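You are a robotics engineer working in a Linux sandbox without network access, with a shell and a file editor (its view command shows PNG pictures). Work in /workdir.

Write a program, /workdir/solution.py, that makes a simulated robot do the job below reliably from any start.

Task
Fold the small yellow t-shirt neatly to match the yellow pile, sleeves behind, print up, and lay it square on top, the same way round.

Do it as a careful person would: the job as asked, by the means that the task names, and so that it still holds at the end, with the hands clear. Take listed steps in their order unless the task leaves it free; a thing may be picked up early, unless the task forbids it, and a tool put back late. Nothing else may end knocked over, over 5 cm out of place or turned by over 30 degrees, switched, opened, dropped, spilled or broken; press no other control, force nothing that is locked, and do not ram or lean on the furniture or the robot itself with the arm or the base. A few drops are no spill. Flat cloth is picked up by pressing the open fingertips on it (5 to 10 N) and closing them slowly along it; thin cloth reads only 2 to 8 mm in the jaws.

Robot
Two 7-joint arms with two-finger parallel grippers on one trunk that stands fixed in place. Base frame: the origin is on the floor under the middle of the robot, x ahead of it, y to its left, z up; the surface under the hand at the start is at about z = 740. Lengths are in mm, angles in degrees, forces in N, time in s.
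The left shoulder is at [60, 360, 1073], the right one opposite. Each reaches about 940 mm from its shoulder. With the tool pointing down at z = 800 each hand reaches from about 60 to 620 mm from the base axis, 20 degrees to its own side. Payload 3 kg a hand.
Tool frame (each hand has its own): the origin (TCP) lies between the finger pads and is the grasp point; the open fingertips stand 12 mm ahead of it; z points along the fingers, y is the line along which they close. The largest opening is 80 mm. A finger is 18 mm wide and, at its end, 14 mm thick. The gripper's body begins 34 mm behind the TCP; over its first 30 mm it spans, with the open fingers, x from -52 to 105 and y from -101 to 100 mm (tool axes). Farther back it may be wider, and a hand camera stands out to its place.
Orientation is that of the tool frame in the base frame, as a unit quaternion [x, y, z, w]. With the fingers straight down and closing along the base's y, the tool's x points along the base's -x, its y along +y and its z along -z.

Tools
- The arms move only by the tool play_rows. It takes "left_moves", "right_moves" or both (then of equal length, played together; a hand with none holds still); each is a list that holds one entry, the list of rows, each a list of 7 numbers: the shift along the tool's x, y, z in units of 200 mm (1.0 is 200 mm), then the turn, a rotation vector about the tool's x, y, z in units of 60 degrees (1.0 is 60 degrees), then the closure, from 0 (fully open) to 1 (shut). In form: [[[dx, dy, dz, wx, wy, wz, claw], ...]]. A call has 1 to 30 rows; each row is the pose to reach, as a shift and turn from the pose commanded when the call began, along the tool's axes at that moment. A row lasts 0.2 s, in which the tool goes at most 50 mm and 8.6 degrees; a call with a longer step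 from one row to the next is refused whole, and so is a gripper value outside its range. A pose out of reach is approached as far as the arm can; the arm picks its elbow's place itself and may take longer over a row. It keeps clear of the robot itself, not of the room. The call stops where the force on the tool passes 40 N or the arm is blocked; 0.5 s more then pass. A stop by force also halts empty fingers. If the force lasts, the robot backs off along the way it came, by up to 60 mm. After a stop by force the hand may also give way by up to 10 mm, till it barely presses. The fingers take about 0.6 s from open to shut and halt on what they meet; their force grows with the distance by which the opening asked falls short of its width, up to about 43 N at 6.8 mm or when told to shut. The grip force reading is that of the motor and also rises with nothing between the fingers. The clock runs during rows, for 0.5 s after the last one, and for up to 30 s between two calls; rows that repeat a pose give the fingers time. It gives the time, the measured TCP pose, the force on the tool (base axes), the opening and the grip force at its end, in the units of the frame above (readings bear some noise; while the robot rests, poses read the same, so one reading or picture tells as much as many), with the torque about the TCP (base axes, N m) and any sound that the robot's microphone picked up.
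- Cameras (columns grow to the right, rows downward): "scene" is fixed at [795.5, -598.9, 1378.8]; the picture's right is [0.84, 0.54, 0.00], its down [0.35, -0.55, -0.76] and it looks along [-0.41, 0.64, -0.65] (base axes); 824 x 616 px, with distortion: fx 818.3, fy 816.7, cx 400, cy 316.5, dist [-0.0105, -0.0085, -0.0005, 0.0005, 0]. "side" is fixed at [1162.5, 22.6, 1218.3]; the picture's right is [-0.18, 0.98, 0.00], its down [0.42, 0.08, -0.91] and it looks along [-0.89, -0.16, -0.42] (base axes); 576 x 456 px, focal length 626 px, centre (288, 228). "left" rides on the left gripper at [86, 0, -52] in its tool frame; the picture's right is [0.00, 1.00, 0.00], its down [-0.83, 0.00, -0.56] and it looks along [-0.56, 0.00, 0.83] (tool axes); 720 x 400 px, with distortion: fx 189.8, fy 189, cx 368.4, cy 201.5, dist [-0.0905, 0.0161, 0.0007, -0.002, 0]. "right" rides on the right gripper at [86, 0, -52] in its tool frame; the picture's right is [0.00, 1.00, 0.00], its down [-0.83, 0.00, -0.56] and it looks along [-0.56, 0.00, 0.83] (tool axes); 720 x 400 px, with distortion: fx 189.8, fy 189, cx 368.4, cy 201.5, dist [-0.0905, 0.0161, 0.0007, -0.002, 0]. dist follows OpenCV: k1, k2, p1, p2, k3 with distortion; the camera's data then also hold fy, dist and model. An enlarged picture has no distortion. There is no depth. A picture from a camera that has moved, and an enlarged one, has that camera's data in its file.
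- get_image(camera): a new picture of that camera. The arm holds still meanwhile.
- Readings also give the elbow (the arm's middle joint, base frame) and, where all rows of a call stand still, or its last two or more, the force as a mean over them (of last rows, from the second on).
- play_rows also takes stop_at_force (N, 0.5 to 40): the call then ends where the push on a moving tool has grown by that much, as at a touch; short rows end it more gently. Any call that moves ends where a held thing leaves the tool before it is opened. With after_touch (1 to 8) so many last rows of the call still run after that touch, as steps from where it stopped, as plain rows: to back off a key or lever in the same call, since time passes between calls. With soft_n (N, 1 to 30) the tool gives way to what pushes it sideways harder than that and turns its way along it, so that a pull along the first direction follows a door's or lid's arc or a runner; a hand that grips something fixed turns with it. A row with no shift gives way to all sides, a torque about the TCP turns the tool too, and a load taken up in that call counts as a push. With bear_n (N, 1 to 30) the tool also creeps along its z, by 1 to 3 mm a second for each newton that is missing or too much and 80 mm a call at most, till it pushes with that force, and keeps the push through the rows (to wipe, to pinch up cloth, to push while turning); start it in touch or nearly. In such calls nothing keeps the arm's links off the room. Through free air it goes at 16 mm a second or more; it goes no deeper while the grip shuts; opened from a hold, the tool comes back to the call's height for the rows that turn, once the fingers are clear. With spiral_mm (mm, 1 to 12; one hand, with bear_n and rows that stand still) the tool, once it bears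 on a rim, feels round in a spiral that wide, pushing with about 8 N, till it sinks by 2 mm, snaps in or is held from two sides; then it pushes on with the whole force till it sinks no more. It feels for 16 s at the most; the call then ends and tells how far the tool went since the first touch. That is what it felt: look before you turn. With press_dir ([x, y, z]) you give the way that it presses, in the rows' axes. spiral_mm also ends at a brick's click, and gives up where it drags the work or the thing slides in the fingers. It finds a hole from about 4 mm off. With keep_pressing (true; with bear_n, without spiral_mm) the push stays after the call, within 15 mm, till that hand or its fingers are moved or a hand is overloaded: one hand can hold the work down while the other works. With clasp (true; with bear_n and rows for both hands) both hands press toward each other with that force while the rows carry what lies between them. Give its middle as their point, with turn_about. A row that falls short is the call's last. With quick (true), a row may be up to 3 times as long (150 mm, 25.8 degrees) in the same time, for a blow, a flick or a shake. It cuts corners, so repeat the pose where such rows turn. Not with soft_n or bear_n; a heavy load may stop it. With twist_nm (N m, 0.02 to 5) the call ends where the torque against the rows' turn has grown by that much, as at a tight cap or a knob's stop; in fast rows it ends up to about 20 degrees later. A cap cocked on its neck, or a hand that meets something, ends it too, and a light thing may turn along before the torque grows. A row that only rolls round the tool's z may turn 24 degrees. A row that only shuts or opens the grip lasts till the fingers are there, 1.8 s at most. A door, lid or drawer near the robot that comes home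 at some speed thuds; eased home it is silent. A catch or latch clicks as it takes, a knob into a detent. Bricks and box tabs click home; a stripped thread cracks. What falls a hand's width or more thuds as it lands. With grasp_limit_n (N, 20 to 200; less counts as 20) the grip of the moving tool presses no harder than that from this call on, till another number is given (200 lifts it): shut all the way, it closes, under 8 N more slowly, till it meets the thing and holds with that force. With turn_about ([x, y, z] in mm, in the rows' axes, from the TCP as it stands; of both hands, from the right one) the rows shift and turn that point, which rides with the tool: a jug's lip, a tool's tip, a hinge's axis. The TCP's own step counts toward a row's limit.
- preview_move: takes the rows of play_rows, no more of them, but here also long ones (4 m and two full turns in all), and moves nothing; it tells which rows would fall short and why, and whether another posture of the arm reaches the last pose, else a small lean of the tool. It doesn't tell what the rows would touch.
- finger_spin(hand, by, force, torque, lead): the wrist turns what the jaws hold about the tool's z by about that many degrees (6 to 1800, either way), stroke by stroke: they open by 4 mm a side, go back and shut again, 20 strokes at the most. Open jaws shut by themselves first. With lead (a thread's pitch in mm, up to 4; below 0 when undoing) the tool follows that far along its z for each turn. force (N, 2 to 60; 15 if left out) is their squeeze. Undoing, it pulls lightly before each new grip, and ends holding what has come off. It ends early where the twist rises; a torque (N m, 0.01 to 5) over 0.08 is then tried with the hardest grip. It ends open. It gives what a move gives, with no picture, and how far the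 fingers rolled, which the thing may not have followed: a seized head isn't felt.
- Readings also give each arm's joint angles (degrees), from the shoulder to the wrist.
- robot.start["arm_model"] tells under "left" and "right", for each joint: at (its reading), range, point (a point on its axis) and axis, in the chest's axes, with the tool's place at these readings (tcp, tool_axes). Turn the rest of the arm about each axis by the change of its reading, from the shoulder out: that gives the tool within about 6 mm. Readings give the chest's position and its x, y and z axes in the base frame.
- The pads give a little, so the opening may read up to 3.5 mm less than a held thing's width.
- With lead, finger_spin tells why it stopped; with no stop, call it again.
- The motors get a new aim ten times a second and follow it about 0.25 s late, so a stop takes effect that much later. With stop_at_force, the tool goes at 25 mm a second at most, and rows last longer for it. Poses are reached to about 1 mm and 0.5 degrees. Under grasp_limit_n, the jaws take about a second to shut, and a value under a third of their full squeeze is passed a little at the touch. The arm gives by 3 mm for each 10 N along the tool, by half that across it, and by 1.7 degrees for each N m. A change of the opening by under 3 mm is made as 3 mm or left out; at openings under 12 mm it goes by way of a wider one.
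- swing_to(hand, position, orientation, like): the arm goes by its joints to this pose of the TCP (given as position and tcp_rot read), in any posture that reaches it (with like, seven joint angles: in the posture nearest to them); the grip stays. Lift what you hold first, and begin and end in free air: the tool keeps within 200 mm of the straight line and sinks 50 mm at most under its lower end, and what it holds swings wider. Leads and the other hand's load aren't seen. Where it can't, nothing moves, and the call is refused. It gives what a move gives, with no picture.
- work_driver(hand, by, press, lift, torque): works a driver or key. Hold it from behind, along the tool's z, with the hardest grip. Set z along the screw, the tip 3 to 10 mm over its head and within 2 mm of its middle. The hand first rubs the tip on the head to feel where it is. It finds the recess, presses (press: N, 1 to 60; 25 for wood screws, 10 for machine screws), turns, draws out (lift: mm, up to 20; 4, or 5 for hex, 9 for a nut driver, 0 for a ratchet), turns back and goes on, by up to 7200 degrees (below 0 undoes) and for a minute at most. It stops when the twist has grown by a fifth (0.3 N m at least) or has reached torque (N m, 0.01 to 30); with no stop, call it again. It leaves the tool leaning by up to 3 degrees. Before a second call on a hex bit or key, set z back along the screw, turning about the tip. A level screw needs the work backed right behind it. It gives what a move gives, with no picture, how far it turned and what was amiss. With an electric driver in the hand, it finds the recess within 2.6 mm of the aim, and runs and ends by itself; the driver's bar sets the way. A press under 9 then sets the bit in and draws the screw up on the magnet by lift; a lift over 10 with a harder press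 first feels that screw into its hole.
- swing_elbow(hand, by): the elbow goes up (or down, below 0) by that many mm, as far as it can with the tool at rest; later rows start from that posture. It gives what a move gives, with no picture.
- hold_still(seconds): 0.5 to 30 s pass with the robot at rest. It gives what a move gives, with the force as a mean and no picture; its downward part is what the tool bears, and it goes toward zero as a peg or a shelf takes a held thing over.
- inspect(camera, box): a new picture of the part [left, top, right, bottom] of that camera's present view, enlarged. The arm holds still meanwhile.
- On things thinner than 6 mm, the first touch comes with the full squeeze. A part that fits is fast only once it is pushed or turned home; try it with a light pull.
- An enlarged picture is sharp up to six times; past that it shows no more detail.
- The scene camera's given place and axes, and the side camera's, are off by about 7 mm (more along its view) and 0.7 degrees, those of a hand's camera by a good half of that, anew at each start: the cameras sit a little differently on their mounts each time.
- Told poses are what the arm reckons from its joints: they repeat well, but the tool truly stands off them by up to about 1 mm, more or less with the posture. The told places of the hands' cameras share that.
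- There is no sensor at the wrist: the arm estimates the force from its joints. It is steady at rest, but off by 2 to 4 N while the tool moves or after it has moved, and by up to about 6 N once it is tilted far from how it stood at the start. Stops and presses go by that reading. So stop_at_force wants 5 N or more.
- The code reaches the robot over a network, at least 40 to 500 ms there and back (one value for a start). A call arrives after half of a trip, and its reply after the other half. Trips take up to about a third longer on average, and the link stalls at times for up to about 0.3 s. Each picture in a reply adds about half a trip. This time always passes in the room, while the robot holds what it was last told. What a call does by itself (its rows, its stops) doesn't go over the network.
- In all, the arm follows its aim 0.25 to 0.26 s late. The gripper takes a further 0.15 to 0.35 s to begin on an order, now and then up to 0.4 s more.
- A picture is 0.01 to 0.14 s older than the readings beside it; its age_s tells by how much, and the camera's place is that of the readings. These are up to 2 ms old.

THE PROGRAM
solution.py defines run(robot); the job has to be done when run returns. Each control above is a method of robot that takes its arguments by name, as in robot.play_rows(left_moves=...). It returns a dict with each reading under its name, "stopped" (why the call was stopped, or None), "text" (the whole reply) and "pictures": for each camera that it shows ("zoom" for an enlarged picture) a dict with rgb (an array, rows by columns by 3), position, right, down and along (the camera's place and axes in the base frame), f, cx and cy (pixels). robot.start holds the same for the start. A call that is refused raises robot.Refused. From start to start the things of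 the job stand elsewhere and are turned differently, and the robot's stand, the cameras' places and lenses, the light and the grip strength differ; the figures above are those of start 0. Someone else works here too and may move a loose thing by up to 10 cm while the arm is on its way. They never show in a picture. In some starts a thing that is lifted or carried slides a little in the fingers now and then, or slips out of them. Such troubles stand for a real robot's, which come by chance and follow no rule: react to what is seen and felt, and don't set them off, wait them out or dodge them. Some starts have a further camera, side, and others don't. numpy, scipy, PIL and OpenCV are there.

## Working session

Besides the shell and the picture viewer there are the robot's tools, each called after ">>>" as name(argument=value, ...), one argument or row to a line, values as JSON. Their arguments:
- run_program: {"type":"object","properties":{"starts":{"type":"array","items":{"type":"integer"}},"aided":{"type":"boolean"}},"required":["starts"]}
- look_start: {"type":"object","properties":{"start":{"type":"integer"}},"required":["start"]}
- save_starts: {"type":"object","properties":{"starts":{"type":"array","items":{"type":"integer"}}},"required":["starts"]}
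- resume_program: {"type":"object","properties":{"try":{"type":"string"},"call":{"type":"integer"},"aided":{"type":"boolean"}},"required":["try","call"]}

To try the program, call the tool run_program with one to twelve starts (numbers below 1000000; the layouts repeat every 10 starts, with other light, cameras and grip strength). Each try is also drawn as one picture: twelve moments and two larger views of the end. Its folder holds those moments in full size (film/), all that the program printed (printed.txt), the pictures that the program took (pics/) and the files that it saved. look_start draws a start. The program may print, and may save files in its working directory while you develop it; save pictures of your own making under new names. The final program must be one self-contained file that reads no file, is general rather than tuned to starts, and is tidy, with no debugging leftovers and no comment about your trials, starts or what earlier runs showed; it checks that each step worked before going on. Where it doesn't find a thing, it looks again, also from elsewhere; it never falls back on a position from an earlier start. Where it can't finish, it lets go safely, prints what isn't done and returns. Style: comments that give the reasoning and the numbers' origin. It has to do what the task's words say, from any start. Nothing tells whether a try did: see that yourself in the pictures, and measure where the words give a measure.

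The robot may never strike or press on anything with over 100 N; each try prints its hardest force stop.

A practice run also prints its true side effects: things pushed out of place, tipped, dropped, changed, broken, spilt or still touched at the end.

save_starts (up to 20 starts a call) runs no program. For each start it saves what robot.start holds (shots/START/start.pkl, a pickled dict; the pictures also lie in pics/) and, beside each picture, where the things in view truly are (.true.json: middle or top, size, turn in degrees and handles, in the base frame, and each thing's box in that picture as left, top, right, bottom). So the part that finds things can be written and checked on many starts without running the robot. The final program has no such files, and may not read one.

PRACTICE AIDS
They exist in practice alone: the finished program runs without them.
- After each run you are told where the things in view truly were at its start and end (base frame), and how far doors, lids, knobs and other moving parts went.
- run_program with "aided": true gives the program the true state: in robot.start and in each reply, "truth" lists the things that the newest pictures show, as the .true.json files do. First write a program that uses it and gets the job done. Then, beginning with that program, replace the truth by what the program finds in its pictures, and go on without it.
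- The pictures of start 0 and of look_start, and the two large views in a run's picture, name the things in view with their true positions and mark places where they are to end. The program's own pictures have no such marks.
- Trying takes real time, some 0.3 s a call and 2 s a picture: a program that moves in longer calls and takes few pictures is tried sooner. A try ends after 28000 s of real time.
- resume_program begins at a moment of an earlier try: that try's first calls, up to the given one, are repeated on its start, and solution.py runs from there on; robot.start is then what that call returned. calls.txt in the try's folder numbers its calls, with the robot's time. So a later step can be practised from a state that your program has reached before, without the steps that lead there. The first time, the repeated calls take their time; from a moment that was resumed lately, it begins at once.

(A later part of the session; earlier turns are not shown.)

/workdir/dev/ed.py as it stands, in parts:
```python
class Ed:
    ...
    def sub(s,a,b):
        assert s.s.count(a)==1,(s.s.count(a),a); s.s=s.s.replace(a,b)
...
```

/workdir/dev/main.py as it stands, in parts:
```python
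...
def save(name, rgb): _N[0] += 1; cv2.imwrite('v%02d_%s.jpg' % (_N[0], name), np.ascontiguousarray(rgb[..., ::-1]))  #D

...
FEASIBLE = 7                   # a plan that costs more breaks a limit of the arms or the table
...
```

```bash
cd /workdir; sed -n 420,800p dev/main.py
```

```text
        """Way point that clears the things on the table before the hand travels."""
        return to(height=max(self.height(hand), 150))

    def release(self, hand):
        self.move(**{hand: [to(height=min(self.height(hand), 90)), to(gap=70), to(height=150)]})

    def picture(self, hand, places, height):
        """An enlarged picture of these places; the box comes from the camera's stated lens."""
        away = np.asarray(places) - self.place(hand)
        rays = np.column_stack([away.real, away.imag, np.full(len(away), height - self.height(hand))])
        rays = (rays @ self.axes[hand] - CAMERA_AT) @ CAMERA_AXES.T
        rays = rays[:, :2] / np.maximum(rays[:, 2:], 30)
        r2 = np.minimum((rays ** 2).sum(1, keepdims=True), 6)
        pixels = [368, 201] + 190 * rays * (1 - 0.09 * r2 + 0.016 * r2 ** 2)
        box = [*np.clip(pixels.min(0), 0, [680, 360]), *np.clip(pixels.max(0), 40, [720, 400])]
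        reply = self.robot.inspect(camera=hand, box=[int(v) for v in box])
        self.truth = ([t for t in reply.get('truth') or [] if 'small' in t['name']] or [None])[0]  #D
        if self.truth: log('   truth', {k: v for k, v in self.truth.items() if k in ('own_corners', 'neck', 'lies_open', 'top_z')})  #D
        return reply['pictures']['zoom']


# ---------------------------------------------------------------------------- seeing

# One side of the shirt as it lies: across points away from the body, and flaw tells by how
# many mm its outline is off that of a flat shirt.
Side = namedtuple('Side', 'sleeve hem across flaw')


class Top:
    """A hand camera's picture laid out on a level plane, as seen from straight above."""

    def __init__(self, picture, middle, half, height=4, mm=1.5):
        self.picture, self.height, self.mm, self.corner = picture, height, mm, middle + half * (1 + 1j)
        ticks = mm * np.arange(int(2 * half / mm))
        self.places = self.corner - ticks[:, None] - 1j * ticks
        self.camera, self.camera_height = complex(*picture['position'][:2]), picture['position'][2] - TABLE
        away = self.places - self.camera
        rays = np.dstack([away.real, away.imag, np.full(away.shape, height - self.camera_height)])
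        depth = np.maximum(rays @ picture['along'], 1)
        x, y = rays @ picture['right'] / depth, rays @ picture['down'] / depth
        r2 = np.minimum(x * x + y * y, 7)
        k1, k2 = (0, 0) if picture.get('dist') is None else picture['dist'][:2]
        scale = 1 + k1 * r2 + k2 * r2 ** 2
        column = picture['cx'] + picture['f'] * x * scale - 0.5
        row = picture['cy'] + picture.get('fy', picture['f']) * y * scale - 0.5
        rows, columns = picture['rgb'].shape[:2]
        own_hand = (y > 0.58) | ((y > 0.2) & (np.abs(x) > 0.25) & (np.abs(x) < 0.45 + 1.3 * (y - 0.2)))
        self.seen = (r2 < 6) & ~own_hand & (column > 0) & (column < columns - 1) & (row > 0) & (row < rows - 1)
        rgb = cv2.remap(picture['rgb'], column.astype(np.float32), row.astype(np.float32), cv2.INTER_LINEAR)
        self.draw = rgb.copy()  #D
        self.rgb = cv2.GaussianBlur(rgb.astype(np.float32), (0, 0), 0.8)
        # Colours as shares of the brightness, which shade leaves alone.  The shirt's yellow
        # reads about 0.28 and wood 0.13; the print's red reads about 0.35.
        r, g, b = np.moveaxis(self.rgb / (self.rgb.sum(2, keepdims=True) + 20), 2, 0)
        self.red = (r - g > 0.2) & (g > b)
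        self.yellow = (np.minimum(r, g) - b > 0.19) | self.red

    def index(self, places):
        offset = (self.corner - np.asarray(places)) / self.mm
        return np.array([offset.real, offset.imag])

    def read(self, field, places):
        places = np.asarray(places)
        return ndimage.map_coordinates(np.asarray(field, np.float32), self.index(places.ravel()),
                                       order=1, mode='nearest').reshape(places.shape)

    def outside(self, mask):
        """Distance from a region, below zero within it."""
        return self.mm * (ndimage.distance_transform_edt(~mask) - ndimage.distance_transform_edt(mask))

    def filled(self, corners):
        mask = np.zeros(self.places.shape, np.uint8)
        return cv2.fillPoly(mask, [self.index(corners)[::-1].T.round().astype(np.int32)], 1) > 0

    def blobs(self, mask, least):
        """The connected parts of a region that are larger than `least` mm2, largest first."""
        labels, _ = ndimage.label(mask)
        areas = np.bincount(labels.ravel())[1:] * self.mm ** 2
        return [labels == k + 1 for k in np.argsort(-areas) if areas[k] > least]

    def cloth(self, without=False):
        """The largest piece of yellow cloth with its print, or None."""
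        blobs = self.blobs(ndimage.binary_opening(self.yellow & ~np.asarray(without)), 5000)
        return ndimage.binary_fill_holes(blobs[0]) if blobs else None

    def bands(self, within=True):
        """The print's red lines, each as a frame whose v runs along the lettering."""
        frames = []
        for blob in self.blobs(ndimage.binary_closing(self.red & within, iterations=int(6 / self.mm) + 1), 700):
            spots = self.places[blob]
            spread = ((spots - spots.mean()) ** 2).mean()
            frames.append(Frame(spots.mean(), 1j * unit(np.sqrt(spread))))
        return frames

    def sides(self, cloth):
        """The sleeves that show together with the hem corner under them: the two span a notch."""
        contour = max(cv2.findContours(cloth.astype(np.uint8), cv2.RETR_EXTERNAL, cv2.CHAIN_APPROX_NONE)[0], key=len)
        rim = self.places[contour[:, 0, 1], contour[:, 0, 0]]
        hull, sides = np.sort(cv2.convexHull(contour, returnPoints=False)[:, 0]), []
        chord = HEM_CORNER - SLEEVE_TIP
        armpit = (ARMPIT - SLEEVE_TIP) / unit(chord)
        for first, last in zip(hull, np.roll(hull, -1)):
            bay = np.roll(rim, -first)[:(last - first) % len(rim) + 1]
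            if not 220 < abs(bay[-1] - bay[0]) < 380:
                continue
            readings = []
            for sleeve, hem in ((bay[0], bay[-1]), (bay[-1], bay[0])):
                line = Frame(sleeve, unit(hem - sleeve), -np.sign(dot(bay.mean() - sleeve, 1j * (hem - sleeve))))
                readings.append((np.abs(line.local(bay) - armpit).min(), sleeve, hem, line))
            miss, sleeve, hem, line = min(readings, key=lambda reading: reading[0])
            if miss < 50:
                axis, across = line(np.array([1, 1j]) / unit(chord)) - sleeve
                sleeve, hem = (max(rim[np.abs(rim - near) < 70], key=lambda z: dot(z, way))
                               for near, way in ((sleeve, across - 0.3 * axis), (hem, across + axis)))
                sides.append(Side(sleeve, hem, across, miss + abs(abs(hem - sleeve) - abs(chord))))
        return sides

    def fit(self, mask, corners, guesses):
        """Lay an outline on a region; gives its frame and its points' mean miss."""
        outside, points = self.outside(mask).astype(np.float32), along_outline(corners, 8)

        def misses(q):
            return self.read(outside, complex(q[0], q[1]) + cis(q[2]) * points)

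        def slopes(q):
            return np.column_stack([misses(q + step / 2) - misses(q - step / 2) for step in np.eye(3)])

        best = min((least_squares(misses, [f.origin.real, f.origin.imag, deg(f.axis)], slopes, loss='soft_l1',
                                  f_scale=4, x_scale=[4, 4, 1], max_nfev=30) for f in guesses), key=lambda r: r.cost)
        return Frame(complex(*best.x[:2]), cis(best.x[2])), np.abs(best.fun).mean()
    def px(self, p): return tuple(int(round(v)) for v in self.index(p)[::-1])  #D
    def mark(self, p, col=(255, 0, 255), r=3): cv2.circle(self.draw, self.px(p), r, col, -1)  #D
    def poly(self, P, col=(255, 0, 255)): [cv2.line(self.draw, self.px(a), self.px(b), col, 1) for a, b in zip(P, np.roll(P, -1))]  #D
    def text(self, s, k=0): cv2.putText(self.draw, s, (4, len(self.draw) - 8 - 18 * k), 0, .55, (255, 255, 255), 2)  #D


def tip(spots, score):
    """The outermost of a cloth's spots by some score, and the direction from it into the cloth."""
    end = spots[np.argmax(score)]
    return end, unit(spots[np.abs(spots - end) < 45].mean() - end)


def edges(local, u):
    """Where a cloth, given by its spots in a frame, ends to both sides at one u."""
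    across = local.imag[np.abs(local.real - u) < 8]
    if len(across) < 20:
        raise Mishap('the shirt is not where it was laid')
    return np.percentile(across, [0.5, 99.5])


def folded_shirt(top):
    """Find a folded shirt by its red line and its outline; gives its frame and the misfit."""
    cloth, found = ndimage.binary_fill_holes(top.yellow), [(None, np.inf)]
    for band in top.bands():
        # The print lies toward the fold, which tells the collar's end from the other.
        guesses = [Frame(band.origin - PILE_BAND * axis, axis) for axis in (band.axis, -band.axis)]
        for frame, miss in (top.fit(cloth, FOLDED, [guess]) for guess in guesses):
            found.append((frame, miss + 0.2 * abs(frame(PILE_BAND) - band.origin)))
    return min(found, key=lambda f: f[1])


# ---------------------------------------------------------------------------- planning

def wall(excess, scale):
    """A cost that is 1 at a limit and grows e-fold with each `scale` past it."""
    return np.exp(np.minimum(excess / scale, 40))


def carry_cost(hand, place, height):
    # The reach with as much lean as the height allows, less 20 mm.
    radius, limit = np.abs(place - SHOULDER[hand]), np.interp(height, [15, 100, 330, 560], [810, 855, 900, 860])
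    return wall(radius - limit, 12) + wall(315 - radius, 15)


def clash_cost(places, heights=(15, 15), leans=(0, 0)):
    """The arms want 25 mm between them, and seen from above they must not cross."""
    room = clearance(*zip(places, heights, leans))
    cost = wall(25 - room, 11) + 0.3 * wall(25 - room, 80)
    for hand, own, other in zip(HANDS, places, places[::-1]):
        local = (own - other) / unit(other - SHOULDER[OTHER[hand]])
        cost += wall(np.minimum(-local.real - 60, 60 - SIDE[hand] * local.imag), 15)
    return cost


def aloft_cost(places, heights, leans=(0, 0)):
    return sum(map(carry_cost, HANDS, places, heights)) + clash_cost(places, heights, leans)


class Room:
    """A map of the table and of what stands on it, and what it costs to use its places."""

    def __init__(self, tops, pile, pile_height, failed_plans):
        self.map, self.last_plan, self.failed_plans = tops[0], None, failed_plans
        bare, seen = [self.bare_table(top, pile) for top in tops], np.sum([top.seen for top in tops], axis=0)
        # What lies off the table's plane shifts from picture to picture, so most must agree.
        agreed = np.sum([b | top.yellow & top.seen for b, top in zip(bare, tops)], axis=0) > 0.7 * seen
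        bare, shirt = np.any(bare, axis=0), np.any([top.yellow for top in tops], axis=0)
        surface = self.map.blobs(ndimage.binary_opening(agreed, iterations=3), 0)[0]
        spots = np.append(self.map.places[surface], pile(FOLDED))
        hull = cv2.convexHull(np.float32(np.column_stack([spots.real, spots.imag])))[:, 0]
        table = self.map.filled(hull @ [1, 1j])
        # A thing is what no picture shows as bare table, save the shirts and their shadows.
        things = table & (seen > 0) & ~bare
        things = ndimage.binary_opening(things & (self.map.outside(shirt) > 25), iterations=2)
        self.to_edge, self.to_things = -self.map.outside(table), self.map.outside(things)
        self.put_pile(pile, pile_height)

    @staticmethod
    def bare_table(top, pile):
        """What has the colour that prevails round the pile, at 0.55 to 1.35 times its brightness."""
        colour = np.median(top.rgb[top.seen & ~top.yellow & (np.abs(top.places - pile(-100 - 200j)) < 260)], axis=0)
        ratio = np.log((top.rgb + 5) / (colour + 5))
        return top.seen & (np.ptp(ratio, axis=2) < 0.09) & (ratio.mean(2) > -0.6) & (ratio.mean(2) < 0.3)

    def put_pile(self, pile, height):
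        self.pile, self.pile_height = pile, height
        to_pile = self.map.outside(self.map.filled(pile(FOLDED * 1.09)))
        # Cloth may at need hang over the edge or touch the pile, but must keep off other things.
        self.for_cloth = sum(weight * np.logaddexp(0, (margin - distance) / 12) for distance, margin, weight in
                             ((self.to_edge, 5, 3), (to_pile, 10, 4), (self.to_things, 20, 10)))
        # Fingers reach 45 from the TCP; the hand's body clears the pile, but not taller things.
        self.for_hand = (wall(35 - self.to_edge, 15) + wall(50 - to_pile, 12) + 0.5 / (1 + wall(to_pile - 100, 15))
                         + wall(85 - self.to_things, 18))

    def cloth_cost(self, places):
        return np.mean([self.map.read(self.for_cloth, p) for p in places], axis=0)

    def low_cost(self, place):
        return self.map.read(self.for_hand, place)

    def pinch_cost(self, hand, place, closing=None):
        """A hand can lean out to reach 70 farther, but only about the line along which it closes."""
        away = place - SHOULDER[hand]
        share = 0.7 if closing is None else np.abs((unit(away) / closing).imag)
        return wall(np.abs(away) - 770 - 65 * share, 12) + wall(320 - np.abs(away), 15) + self.low_cost(place)

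    def pair_cost(self, places, closing=None):
        return sum(self.pinch_cost(hand, place, closing) for hand, place in zip(HANDS, places)) + clash_cost(places)

    def waist_cost(self, places):
        """Two hands close together lean apart, and the other way than pinch_cost has it."""
        leans = [-APART * SIDE[hand] * unit(places[0] - places[1]) for hand in HANDS]
        return clash_cost(places, leans=leans) + sum(
            self.low_cost(place) + wall(overstretch(hand, place, 15, lean) + 8, 12)
            for hand, place, lean in zip(HANDS, places, leans))

    def cheapest(self, kind, cost):
        """The place and direction with the least cost: a coarse search, then a fine one round it.

        Plans like one that has ended in a mishap cost more, so that it isn't simply repeated.
        """
        grid = self.map.places[::6, ::6][self.to_edge[::6, ::6] > -60]
        places, directions = grid[np.abs(grid - 60) < 950], cis(np.arange(0, 360, 12))
        for _ in range(2):
            places, directions = (a.ravel() for a in np.meshgrid(places, directions))
            costs = cost(places, directions) + sum(
                1.5 * np.exp(-np.abs(places - place) / 100 - 3 * np.abs(directions - direction))
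                for failed, place, direction in self.failed_plans if failed == kind)
            place, direction = places[costs.argmin()], directions[costs.argmin()]
            ticks = np.arange(-36, 37, 6)
            places, directions = place + ticks[:, None] + 1j * ticks, direction * cis(np.arange(-12, 13, 2))
        self.last_plan = kind, place, direction
        return float(costs.min()), place, direction

    def plan_trail(self, hand, start):
        """Where one hand ends trailing the shirt, and which way, for the other to take its tail."""
        other, order = OTHER[hand], slice(None, None, SIDE[hand])

        def cost(end, way):
            total = carry_cost(hand, end - 480 * way, 520) + carry_cost(hand, end - 240 * way, 270) + carry_cost(hand, end, 90)
            total += np.minimum(self.low_cost(end - 30 * way), 2) + 0.001 * np.abs(end - 480 * way - start)
            total += self.cloth_cost([end - way * (back + side) for back in (80, 200, 320, 460) for side in (50j, -50j)])
            total += np.minimum(*[self.pinch_cost(h, end - 230 * way) for h in HANDS]) / 2
            for tail in (end - 370 * way, end - 440 * way):
                total += self.pinch_cost(other, tail) / 2
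            return total + clash_cost((end, end - 370 * way)[order], (90, 150)[order])
        return self.cheapest(hand, cost)

    def plan_lay(self, grips, shape, sequel):
        """Where two hands end laying down a hanging shape, and how far they travel for it.

        Grips and shape count from between the hands, to the left and (imaginary) down.  `sequel`
        gives the cost of what comes next, from a function that places the shape's points on the
        table and the side of the hands on which it lies.  Where the arms can't reach far enough
        the travel is cut short, which leaves the far end crumpled.
        """
        depth, plans = shape.imag.max(), []
        for side, cut in ((1, 0), (-1, 0), (1, 70), (-1, 70), (1, 140), (-1, 140)):
            if cut and min(plans)[0] < cut / 35:
                break
            travel = depth + 30 - cut

            def cost(middle, leftward):
                def put(z):
                    return middle + leftward * (z.real + 1j * side * min(z.imag, travel))
                total = cut / 35 + self.cloth_cost([put(z) for z in shape]) + sequel(put, side)
                for behind, height in ((travel, depth + 30), (travel / 2, travel / 2)):
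                    total += aloft_cost([put(grip.real + 1j * behind) for grip in grips], height - grips.imag)
                places = [put(grip) for grip in grips]
                return total + aloft_cost(places, (30, 30), [15j * side * leftward] * 2) + sum(map(self.low_cost, places))

            total, middle, leftward = self.cheapest((len(shape), side), cost)
            plans.append((total, len(plans), self.last_plan, middle, leftward, 1j * side * leftward, travel))
        log('  plans', [round(p[0], 1) for p in plans])  #D
        total, _, self.last_plan, *plan = min(plans)
        return (total, *plan)

    def plan_drape(self, span, collar_hand, side):
        """Where the hands drape the shirt into a strip which they can then take across its middle.

        Gives the middle of the strip's far crease and the direction from the right hand to the
        left; the strip lies to the `side` of that direction.
        """
        def cost(middle, leftward):
            across, to_collar = 1j * side * leftward, SIDE[collar_hand] * leftward
            strip = [middle + to_collar * u + across * s for u in (-190, -100, 0, 110, 230) for s in (0, 95, 190)]
            total = 2 * self.cloth_cost(strip)
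            for s, height in ((130, 340), (-130, 140), (190, 38)):
                places = [middle + across * s + SIDE[hand] * span / 2 * leftward for hand in HANDS]
                total += aloft_cost(places, (height, height))
            waist = middle + CREASE * across + 15 * to_collar
            return total + sum(map(self.low_cost, places)) + self.waist_cost([waist + 72j * to_collar, waist - 72j * to_collar])
        return self.cheapest('drape', cost)


# ---------------------------------------------------------------------------- the job

class Job:
    def __init__(self, robot):
        self.robot, self.arms = robot, Arms(robot)
        self.room, self.shirt, self.failed_plans = None, None, []

    # -- looking

    def snap(self, hand, target, half, height=4):
        picture = self.arms.picture(hand, target + half * cis(np.arange(0, 360, 30)), height)
        top = Top(picture, target, half + 60, height, 1.5 if half > 200 else 1)
        if self.arms.truth: [top.mark(complex(*c[:2]), col) for c, col in zip(self.arms.truth['own_corners'] + [self.arms.truth['neck']], [(255, 0, 0)] * 2 + [(0, 0, 255)] * 2 + [(0, 255, 0)])]  #D
        return top

    def look(self, target, half, camera_height, height=4, hand=None):
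        """Look with the nearer hand, while the other one keeps out of the picture."""
        hand = hand or min(HANDS, key=lambda h: abs(target - SHOULDER[h]))
        self.arms.move(**self.arms.approach({OTHER[hand]: parked(OTHER[hand]), hand: viewing(hand, target, camera_height)}))
        return self.snap(hand, target, half, height)

    def pile_in(self, top, margin):
        """The part of a view that the pile covers, from its foot to its top."""
        rise = (self.room.pile_height - top.height) / (top.camera_height - top.height)
        covered = False
        for places in (top.places, top.places + rise * (top.camera - top.places)):
            local = self.room.pile.local(places)
            covered |= (np.abs(local.real) < PILE_LENGTH / 2 + margin) & (np.abs(local.imag) < PILE_WIDTH / 2 + margin)
        return covered

    def shirt_in(self, top):
        cloth = top.cloth(without=self.pile_in(top, 20))
        if cloth is None:
            save('lost', top.draw)  #D
            raise Mishap('the shirt is not where it was expected')
        self.shirt = top.places[cloth].mean()
        return cloth

    def find_pile(self, near):
        """Look straight down on the pile.  The height at which its outline fits is its height."""
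        picture = self.look(near, 190, 400, 2 * LAYER).picture
        # A shirt is widest halfway up its thickness.
        tops = [Top(picture, near, 250, (layers - 0.5) * LAYER, 2) for layers in range(2, 6)]
        (pile, miss), top = min(((folded_shirt(top), top) for top in tops), key=lambda f: f[0][1] + f[1].height / 30)
        log('pile', *((pile.origin, deg(pile.axis)) if pile else ()), miss, top.height)  #D
        if pile: top.poly(pile(FOLDED)); save('pile', top.draw)  #D
        if miss > 8:
            raise Mishap('the pile is not to be seen')
        return pile, top.height + LAYER / 2

    def survey(self, shift):
        """Map the table from both hands' cameras, and find the pile and the shirt."""
        arms, pictures = self.arms, []
        for target in (480, 760):
            order = sorted(HANDS, key=lambda hand: SIDE[hand] * arms.place(hand).imag)
            arms.move(**arms.approach({hand: viewing(hand, target + shift + 250j * SIDE[hand], 520) for hand in order}))
```

```bash
cd /workdir; sed -n 800,1170p dev/main.py
```

```text
            arms.move(**arms.approach({hand: viewing(hand, target + shift + 250j * SIDE[hand], 520) for hand in order}))
            pictures += [self.robot.get_image(camera=hand)['pictures'][hand] for hand in HANDS]
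        pile, miss = min((folded_shirt(Top(p, 550, 600, 2 * LAYER, 2.5)) for p in pictures), key=lambda f: f[1])
        log('survey', miss)  #D
        if miss > 14:
            if self.room is None:
                raise Mishap('the pile is not to be seen')
            pile, height = self.room.pile, self.room.pile_height
        else:
            pile, height = self.find_pile(pile.origin)
        self.room = Room([Top(p, 650 + 150j, 850, 0, 5) for p in pictures], pile, height, self.failed_plans)
        m = self.room.map; m.draw[self.room.to_things < 0] = (255, 0, 0); m.draw[abs(self.room.to_edge) < 6] = (0, 255, 0); m.poly(pile(FOLDED)); save('room', m.draw)  #D
        found = []
        for top in (Top(p, 600, 700, 30, 4) for p in pictures):
            cloth = top.cloth(without=self.pile_in(top, 20) | (self.room.map.read(self.room.to_edge, top.places) < -100))
            if cloth is not None:
                found.append(top.places[cloth].mean())
        self.shirt = complex(np.median(np.real(found)), np.median(np.imag(found))) if found else pile.origin

    # -- opening the shirt out

    def take_heap(self):
        """Take a little cloth from the top of the heap, which stands about 100 high."""
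        top = self.look(self.shirt, 220, 420, 60)
        cloth = self.shirt_in(top)
        place = top.places.flat[top.outside(cloth).argmin()]
        top.mark(place); save('heap', top.draw)  #D
        hand = min(HANDS, key=lambda h: abs(place - SHOULDER[h]))
        _, yaw, lean = self.arms.stance(hand, place, 1j * unit(place - SHOULDER[hand]))
        ways = self.arms.approach({OTHER[hand]: parked(OTHER[hand]), hand: to(place, 150, yaw, lean, 56)})
        ways[hand] += [to(height=70), to(gap=0), to(height=95)]
        self.arms.move((48, 48, 25), **ways)
        if self.arms.has_cloth(hand):
            self.arms.holding.add(hand)

    def take_corner(self, top, cloth):
        """Take the shirt at the corner that sticks out most, of those that a hand can pinch."""
        spots = top.places[cloth][::5]
        hand, cost = min(((hand, self.room.pinch_cost(hand, spots) - np.abs(spots - spots.mean()) / 25) for hand in HANDS),
                         key=lambda option: option[1].min())
        end, inward = tip(spots, -cost)
        log('corner', hand, end)  #D
        self.take_tip(hand, end, inward)

    def take_tip(self, hand, end, inward):
        if self.room.pinch_cost(hand, end + 22 * inward) > 3 * FEASIBLE:
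            raise Mishap('no hand can pinch the shirt where it lies')
        self.arms.pinch({hand: self.arms.stance(hand, end + 22 * inward, inward, 45)}, 60)

    def trail(self, hand):
        """Let the shirt hang from one hand, trail it onto the table and give a view of its tail."""
        arms, other = self.arms, OTHER[hand]
        cost, end, way = self.room.plan_trail(hand, self.shirt)
        log('trail', hand, cost, end, deg(way))  #D
        start, target = end - 480 * way, end - 330 * way
        # Jaws that close along the way leave the cloth free to lie down on either face.
        yaw = arms.stance(hand, (start + end) / 2, way)[1]
        yaw = min((yaw - 180, yaw, yaw + 180), key=lambda y: abs(y - deg(end - SHOULDER[hand])))
        over = arms.place(hand) + 0.6 * (self.shirt - arms.place(hand))
        over = SHOULDER[hand] + unit(over - SHOULDER[hand]) * np.clip(abs(over - SHOULDER[hand]), 380, 830)
        if other in arms.holding:
            arms.release(other)
        arms.move(**arms.approach({other: parked(other)}), **{
            hand: [to(), to(arms.place(hand) + 0.3 * (over - arms.place(hand)), max(arms.height(hand), 200)),
                   to(over, 560, (yaw + arms.yaw(hand)) / 2, 0)]})
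        arms.move((48, 48, 44), **{hand: [to(start, 530, yaw), to(end - 70 * way, 90), to(end)],
                                   other: [to(), viewing(other, target - 100 * way, 480), viewing(other, target - 50 * way, 480)]})
        return self.snap(other, target, 260)

    def take_ends(self):
        """Hand the shirt on from tail to tail, until the hands hold its longest stretch."""
        arms, room = self.arms, self.room
        for turn in range(5):
            hand = min(arms.holding)
            top = self.trail(hand)
            spots, held = top.places[self.shirt_in(top)], arms.place(hand)
            end, inward = tip(spots, np.abs(spots - held))
            length, self.shirt = abs(end - held), (end + held) / 2
            log('TAIL', turn, length); top.mark(end); top.text('%.0f' % length); save('tail', top.draw)  #D
            costs = {h: room.pinch_cost(h, end + 22 * inward) + (h == hand) for h in HANDS}
            # From a sleeve to the far hem corner is 500; the grip and the rise to the hand use
            # up about 40 of that, and a tail that has landed in a bunch up to 70 more.
            if (length > 390 - 60 * (turn > 2) and costs[OTHER[hand]] < 2 * FEASIBLE
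                    and clash_cost((held, end)[::SIDE[hand]], (90, 15)[::SIDE[hand]]) < FEASIBLE):
                self.take_tip(OTHER[hand], end, inward)
                return length
            arms.release(hand)
            self.take_tip(min(HANDS, key=costs.get), end, inward)
        raise Mishap("the shirt doesn't hang free")

    def lay(self, grips, shape, sequel):
        """Lift the shirt by both hands and lay it down, the hands sinking as fast as they travel."""
        arms, depth = self.arms, shape.imag.max()
        cost, middle, leftward, back, travel = self.room.plan_lay(grips, shape, sequel)
        log('lay', cost, middle, deg(leftward), deg(back), travel)  #D

        def places(behind):
            return middle + grips.real * leftward + behind * back

        def landing(behind):
            """The lower hand arrives first, and waits."""
            remaining = np.maximum(behind - grips.imag, 0)
            heights = np.interp(remaining, [0, 70, travel], [28, 65, min(depth + 10, travel)])
            return places(grips.imag + remaining), heights, np.interp(remaining, [0, 140], [20, 0]) * back, 0

        held = np.array([arms.place(hand) for hand in HANDS])
        over = held.mean() + 0.3 * (self.shirt - held.mean()) + grips.real * unit(3 * unit(held[0] - held[1]) + leftward)
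        lower, ahead = grips.imag.max(), places(grips.imag - 20)
        stops = [(over, 0.6 * depth + 40 - grips.imag, 0, 0), (places(travel), depth + 60 - grips.imag, 0, 0)]
        stops += [landing(behind) for behind in (travel, lower + 70, lower, min(lower, 70), 0)]
        stops += [(places(grips.imag), 28, 20 * back, 56), (ahead, 34, 20 * back, 56), (ahead, 150, 0, 56)]
        arms.carry(stops, (48, 48, 25, 34, 25, 25, 25, 25, 25, 48), loose=1)
        self.shirt = middle + 0.45 * min(depth, travel) * back

    def lay_by_ends(self, length):
        """Laid by its longest stretch, the shirt shows a sleeve 300 deep, beside the held hem corner."""
        room, span = self.room, 0.96 * min(length, 460)

        def sequel(put, side):
            costs = [room.pair_cost((put(s * 100 + 280j), put(s * (span / 2 - 10) + 0j))[::order])
                     for s in (1, -1) for order in (1, -1)]
            costs = np.minimum(costs[0::2], costs[1::2])
            return costs.min(axis=0) + 0.4 * np.minimum(costs.max(axis=0), FEASIBLE)

        shape = np.array([span / 2, 0, -span / 2, 160 + 150j, 150j, -160 + 150j, 100 + 305j, -100 + 305j])
        self.lay(shape[[0, 2]], shape, sequel)

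    def pair_for(self, first, second, closing):
        """The cost of pinching two places at once, and the hand that takes the first."""
        return min((float(self.room.pair_cost((first, second)[::SIDE[hand]], closing)), hand) for hand in HANDS)

    def pinch_pair(self, hand, first, second, closing, gap, slack=0):
        places = dict(zip((hand, OTHER[hand]), (first, second)))
        line = places['left'] - places['right']
        self.arms.pinch({h: self.arms.stance(h, places[h], closing, slack, deg(1j / line), -8 * SIDE[h] * unit(line))
                         for h in HANDS}, gap)

    def lay_by_side(self, top, cloth):
        """Hung by a sleeve's tip and the hem corner under it, the whole shirt unfurls.

        The hand at the hem is held lower, so that the hem hangs plumb and doesn't fold in.
        """
        spots, options = top.places[cloth], []
        for side in top.sides(cloth):
            grips = [end + 22 * tip(spots, -np.abs(spots - end))[1] for end in (side.sleeve, side.hem)]
            cost, hand = self.pair_for(*grips, None)
            log('  side', np.round([side.sleeve, side.hem]), 'flaw', side.flaw, 'cost', cost, hand); top.mark(side.sleeve, (0, 255, 255)); top.mark(side.hem, (255, 255, 255))  #D
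            if cost < 2 * FEASIBLE:
                options.append((cost + side.flaw / 15, hand, grips, side))
        save('lay', top.draw)  #D
        if not options:
            return False
        _, hand, grips, side = min(options, key=lambda option: option[0])
        self.pinch_pair(hand, *grips, side.across, 56, 30)
        sleeve, hem = SLEEVE_TIP + 8 - 18j, HEM_CORNER - 16 - 14j
        # Laid down on the side of the hands on which it lay, the shirt keeps its face.
        lay_on = np.sign(dot(-side.across, 1j * SIDE[hand] * (grips[0] - grips[1])))
        face_down = -lay_on if top.bands(cloth) else lay_on

        def hanging(z):
            return SIDE[hand] * ((sleeve + hem).real / 2 - np.real(z)) + 1j * (sleeve.imag - np.imag(z))

        def sequel(put, side):
            flap = [put(hanging(np.conj(z))) for z in (SLEEVE_TIP + 17 - 28j, hem)[::SIDE[hand]]]
            return self.room.pair_cost(flap, 1j * (flap[0] - flap[1]) / 300) + 5 * (side != face_down)

        shape = hanging(np.append(FLAT, [200, 275 + 150j, 275 - 150j, 402]))
        self.lay(hanging([sleeve, hem][::SIDE[hand]]), shape, sequel)
        return True

    # -- folding

    def turn_flap(self, top, cloth, lenience):
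        """If the shirt lies flat on its print, turn one side over like a page and take the crease.

        Gives the hand at the collar's end, the side on which the body lies and the crease's v at
        both hands.
        """
        arms, spots = self.arms, top.places[cloth]
        if top.bands(cloth):
            return None
        frame, miss = top.fit(cloth, FLAT, [Frame(spots.mean() - 185 * axis, axis) for axis in cis(np.arange(0, 360, 30))])
        outline = top.filled(frame(FLAT))
        overlap = (outline & cloth).sum() / (outline | cloth).sum()
        neck = np.abs(top.read(top.outside(cloth), frame(mirrored([2 + 15j, -3 + 56j, 8 + 90j])))).mean()
        log('FLAT', frame.origin, deg(frame.axis), 'miss', miss, 'iou', overlap, 'neck', neck); top.poly(frame(FLAT)); top.text('iou%.2f n%.0f' % (overlap, neck))  #D
        options = []
        for side in top.sides(cloth):
            sign = np.sign(dot(side.across, 1j * frame.axis))
            half = Frame(frame.origin, frame.axis, sign)
            errors = abs(half.local(side.sleeve) - SLEEVE_TIP), abs(half.local(side.hem) - HEM_CORNER)
            grips = half.local(side.sleeve) + 17 - 28j, half.local(side.hem) - 18 - 12j
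            cost, hand = self.pair_for(half(grips[0]), half(grips[1]), 1j * frame.axis)
            log('  flap?', half.local(side.sleeve), half.local(side.hem), np.array(errors), 'cost', cost); top.text('e%.0f/%.0f c%.1f' % (*errors, cost), 1 + (sign > 0))  #D
            if max(errors) < 24 + 6 * lenience and cost < 2 * FEASIBLE:
                options.append((cost + sum(errors) / 8, hand, half, grips))
        if overlap < 0.89 - 0.015 * lenience or neck > 9 or not options:
            return None
        _, hand, half, grips = min(options, key=lambda option: option[0])
        across = half(1j) - half(0)
        [top.mark(half(g)) for g in grips]; save('flat', top.draw)  #D
        self.pinch_pair(hand, half(grips[0]), half(grips[1]), across, 42)
        ways, arc = {}, cis(np.arange(30, 181, 30))
        for own, grip in zip((hand, OTHER[hand]), grips):
            # The grip's mirror image; the pinch uses up cloth, which pulls the crease 5 farther in.
            start, end = half(grip), half(grip.real + 1j * (2 * (CREASE + 5) - grip.imag))
            # The arc is flattened so that it doesn't drag the body.
            ways[own] = [to(start + (end - start) * (1 - a.real) / 2, 24 - 4 * a.real + 0.31 * abs(end - start) * a.imag) for a in arc]
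            ways[own] += [to(gap=40), to(end - 25 * across), to(end - 30 * across, 150)]
        arms.move((25,) * 8 + (48,), **ways)
        top = self.look(half(200), 280, 460)
        local = half.local(top.places[self.shirt_in(top)])
        crease = np.array([edges(local, u)[1] for u in CREASE_GRIPS])
        places = half(np.array(CREASE_GRIPS) + 1j * (crease - 6))
        log('FLAP', crease, [edges(local, u)[1].round() for u in (20, 100, 150, 220, 300)]); top.poly(frame(FLAT)); [top.mark(p) for p in places]; top.text(str(crease.round())); save('flap', top.draw)  #D
        if np.abs(crease - CREASE).max() > 25:
            raise Mishap("the side didn't fold over")
        self.pinch_pair(hand, *places, across, 50)
        return hand, -across, crease

    def drape(self, collar_hand, behind, widths):
        """Lay the free side down, then go back over it with the held crease, so that the print is up.

        `behind` is where the shirt's back will look as it hangs; widths are the strip's at the
        collar's hand and at the hem's.  Gives the strip's frame.
        """
        arms = self.arms
        held = np.array([arms.place(hand) for hand in HANDS])
        side, span = np.sign(dot(behind, 1j * (held[0] - held[1]))), abs(held[0] - held[1])
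        cost, middle, leftward = self.room.plan_drape(span, collar_hand, side)
        log('drape', cost, middle, deg(leftward), side, collar_hand, widths)  #D
        across, apart = 1j * side * leftward, np.array([span, -span]) / 2
        # The far crease rolls along at half the speed of the hands.
        extra = 2 * (np.array(widths)[::SIDE[collar_hand]] - 2 * CREASE)

        def stop(s, height, share=0, lean=0, gap=0):
            return middle + apart * leftward + (s + share * extra) * across, height, -lean * across, gap

        over = held.mean() + 0.4 * (self.shirt - held.mean()) + apart * unit(3 * unit(held[0] - held[1]) + leftward)
        # The free side is 240 deep at the hem and 335 at the sleeve.  It lands on the way out and
        # is drawn straight; on the way back the hands keep just slack enough not to drag it.
        arms.carry([(over, 260, 0, 0), stop(145, 390), stop(95, 300), stop(-130, 140), stop(-15, 165),
                    stop(95, 110, 0.5, 10), stop(140, 50, 1, 12), stop(170, 38, 1, 20), stop(170, 38, 1, 20, 40),
                    stop(210, 38, 1, 20, 40), stop(210, 150, 1, 0, 40)], (45, 40) + (30,) * 8 + (48,), loose=1)
        self.shirt, to_collar = middle + CREASE * across, SIDE[collar_hand] * leftward
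        return Frame(self.shirt + (span / 2 + CREASE_GRIPS[0]) * to_collar, -to_collar, dot(across, -1j * to_collar))

    def measure_strip(self, planned):
        """The strip's frame (from its print), its edges along its length, and its print's slant."""
        top = self.look(planned(200), 250, 430, 10)
        cloth = self.shirt_in(top)
        spots, bands = top.places[cloth], top.bands(cloth)
        if not bands:
            save('strip', top.draw)  #D
            raise Mishap('the print is not up')
        local = planned.local(spots)
        us = np.arange(60, 340, 20)
        slope = np.polyfit(us, [edges(local, u).mean() for u in us], 1)[0]
        axis = unit(planned(1 + 1j * slope) - planned(0))
        frame = Frame(bands[0].origin - BAND * axis, axis, planned.sign)
        local = frame.local(spots)
        sides = np.array([edges(local, u) for u in (35, 80, 130, 200, 280, 370)])
        slant = planned.sign * deg((bands[0].axis / axis) ** 2) / 2
        ends = np.percentile(local.real, [0.1, 99.9])
        log('STRIP', planned.local(frame.origin), deg(axis / planned.axis), 'slant', slant, 'ends', ends, 'sides', sides.T.round().tolist(), 'width', np.diff(sides).T); top.poly(frame(mirrored([-13 + 93j, 402 + 93j]))); top.text(str(np.diff(sides).T[0].round())); save('strip', top.draw)  #D
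        return frame, sides, slant, ends

    def stack(self, frame, sides, slant):
        """Take the strip across its middle and trail it onto the pile, hem half under."""
        arms, pile, floor = self.arms, self.room.pile, self.room.pile_height
        # Along the lettering, so that a sheared strip hangs square; 20 in from its edges.
        held = frame(200 + 1j * (sides[3] + [20, -20]) * cis(slant))[::int(np.sign(frame.sign))]
        leftward, middle = unit(held[0] - held[1]), held.mean()
        apart = np.array([1, -1]) * abs(held[0] - middle)
        log('waist cost', float(self.room.waist_cost(held)))  #D
        # The cameras look outward, where there is room for them.
        arms.pinch({hand: (place, deg(leftward / 1j) - 90 * SIDE[hand], -APART * SIDE[hand] * leftward)
                    for hand, place in zip(HANDS, held)}, 50, 2, fresh=True)
        final = -1j * pile.axis

        def stop(u, height, gap=0):
            return pile(u) + apart * final, floor + height, 0, gap

        turned = middle + apart * leftward * (final / leftward) ** 0.25
        arms.carry([(held, 110, 0, 0), (turned, floor + 250, 0, 0), stop(-125, 255)], (35,), APART + 4, loose=2)
        self.film()  #D
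        arms.carry([stop(-130, 233), stop(-110, 201), stop(0, 98), stop(82, 38), stop(82, 32), stop(82, 32, 45),
                    stop(102, 32, 45), stop(102, 150, 45)], (22,) * 7 + (40,), APART)
        self.shirt = pile.origin

    def film(self):  #D
        for cam in ('scene', 'side'):  #D
            if cam in self.robot.start.get('pictures', {}): save(cam, self.robot.get_image(camera=cam)['pictures'][cam]['rgb'])  #D

    def check_stack(self):
        pile = self.room.pile
        top = self.look(pile.origin, 190, 420, self.room.pile_height + 18)
        cloth = top.cloth()
        local = pile.local(top.places[cloth])
        box = np.percentile(local.real, [0.1, 99.9]), np.percentile(local.imag, [0.1, 99.9])
        log('END', box, [(np.round(pile.local(b.origin)), round(deg((b.axis / pile.axis) ** 2) / 2, 1)) for b in top.bands(cloth)], self.arms.truth); top.poly(pile(FOLDED)); save('end', top.draw); self.film()  #D
        return True

    # -- the whole

    def attempt(self, number):
        arms, lays = self.arms, 0
        if not arms.holding:
            self.survey((0, 120j, -120j, -100)[number % 4])
            if number == 0:
                self.take_heap()
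        while arms.reading['t'] < TIME_LIMIT:
            if arms.holding:
                self.lay_by_ends(self.take_ends())
                lays = 0
            top = self.look(self.shirt, 320, 520)
            cloth = self.shirt_in(top)
            crease = self.turn_flap(top, cloth, max(lays - 1, 0))
            if crease:
                hand, behind, held = crease
                frame, sides, slant, ends = self.measure_strip(self.drape(hand, behind, held + CREASE))
                self.room.put_pile(*self.find_pile(self.room.pile.origin))
                self.stack(frame, sides, slant)
                return self.check_stack()
            if lays < 4 and self.lay_by_side(top, cloth):
                lays += 1
            else:
                self.take_corner(top, cloth)
        return False

    def let_go(self):
        arms = self.arms
        for hand in sorted(arms.holding):
            arms.release(hand)
        order = sorted(HANDS, key=lambda hand: SIDE[hand] * arms.place(hand).imag)
        arms.move(**arms.approach({hand: parked(hand) for hand in order}))

    def recover(self, again):
        """After a mishap a hand that still holds the shirt goes on with it, unless that has just failed."""
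        self.arms.take_stock()
        if self.room and self.room.last_plan:
            self.failed_plans.append(self.room.last_plan)
        if again or len(self.arms.holding) == 2:
            try:
                self.let_go()
            except Mishap:
                self.arms.take_stock()


def run(robot):
    job, done, failed_at = Job(robot), False, -np.inf
    for number in range(20):
        try:
            done = job.attempt(number)
        except SystemExit: return  #D
        except Mishap as mishap:
            print('Starting over:', mishap)
            log('MISHAP', mishap)  #D
            job.recover(job.arms.reading['t'] < failed_at + 20)
            failed_at = job.arms.reading['t']
        if done or job.arms.reading['t'] > TIME_LIMIT:
            break
    job.recover(True)
    print('The shirt lies folded on the pile.' if done else 'Not done: the shirt is not folded and on the pile.')
```

```bash
cd /workdir; python3 - <<'E'
import sys; sys.path.insert(0,'dev')
from ed import Ed
e=Ed()
e.sub("""            if cost < 2 * FEASIBLE:
                options.append((cost + side.flaw / 15""","""            if cost < 2 * FEASIBLE and side.flaw < 80:
                options.append((cost + side.flaw / 15""")
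e.save()
E
cat dev/ed.py; cp dev/main.py solution.py; python3 dev/mock.py 40 0 1 | tail -3
```

```text
class Ed:
    def __init__(s,path='/workdir/dev/main.py'): s.path=path; s.s=open(path).read()
    def rep(s,a,b,new):
        assert s.s.count(a)==1,(s.s.count(a),a)
        i=s.s.index(a); j=s.s.index(b,i+1) if b else len(s.s); s.s=s.s[:i]+new+s.s[j:]
    def sub(s,a,b):
        assert s.s.count(a)==1,(s.s.count(a),a); s.s=s.s.replace(a,b)
    def save(s): open(s.path,'w').write(s.s); compile(s.s,s.path,'exec')
The shirt lies folded on the pile.
40 cpu 4.5 robot 152
```

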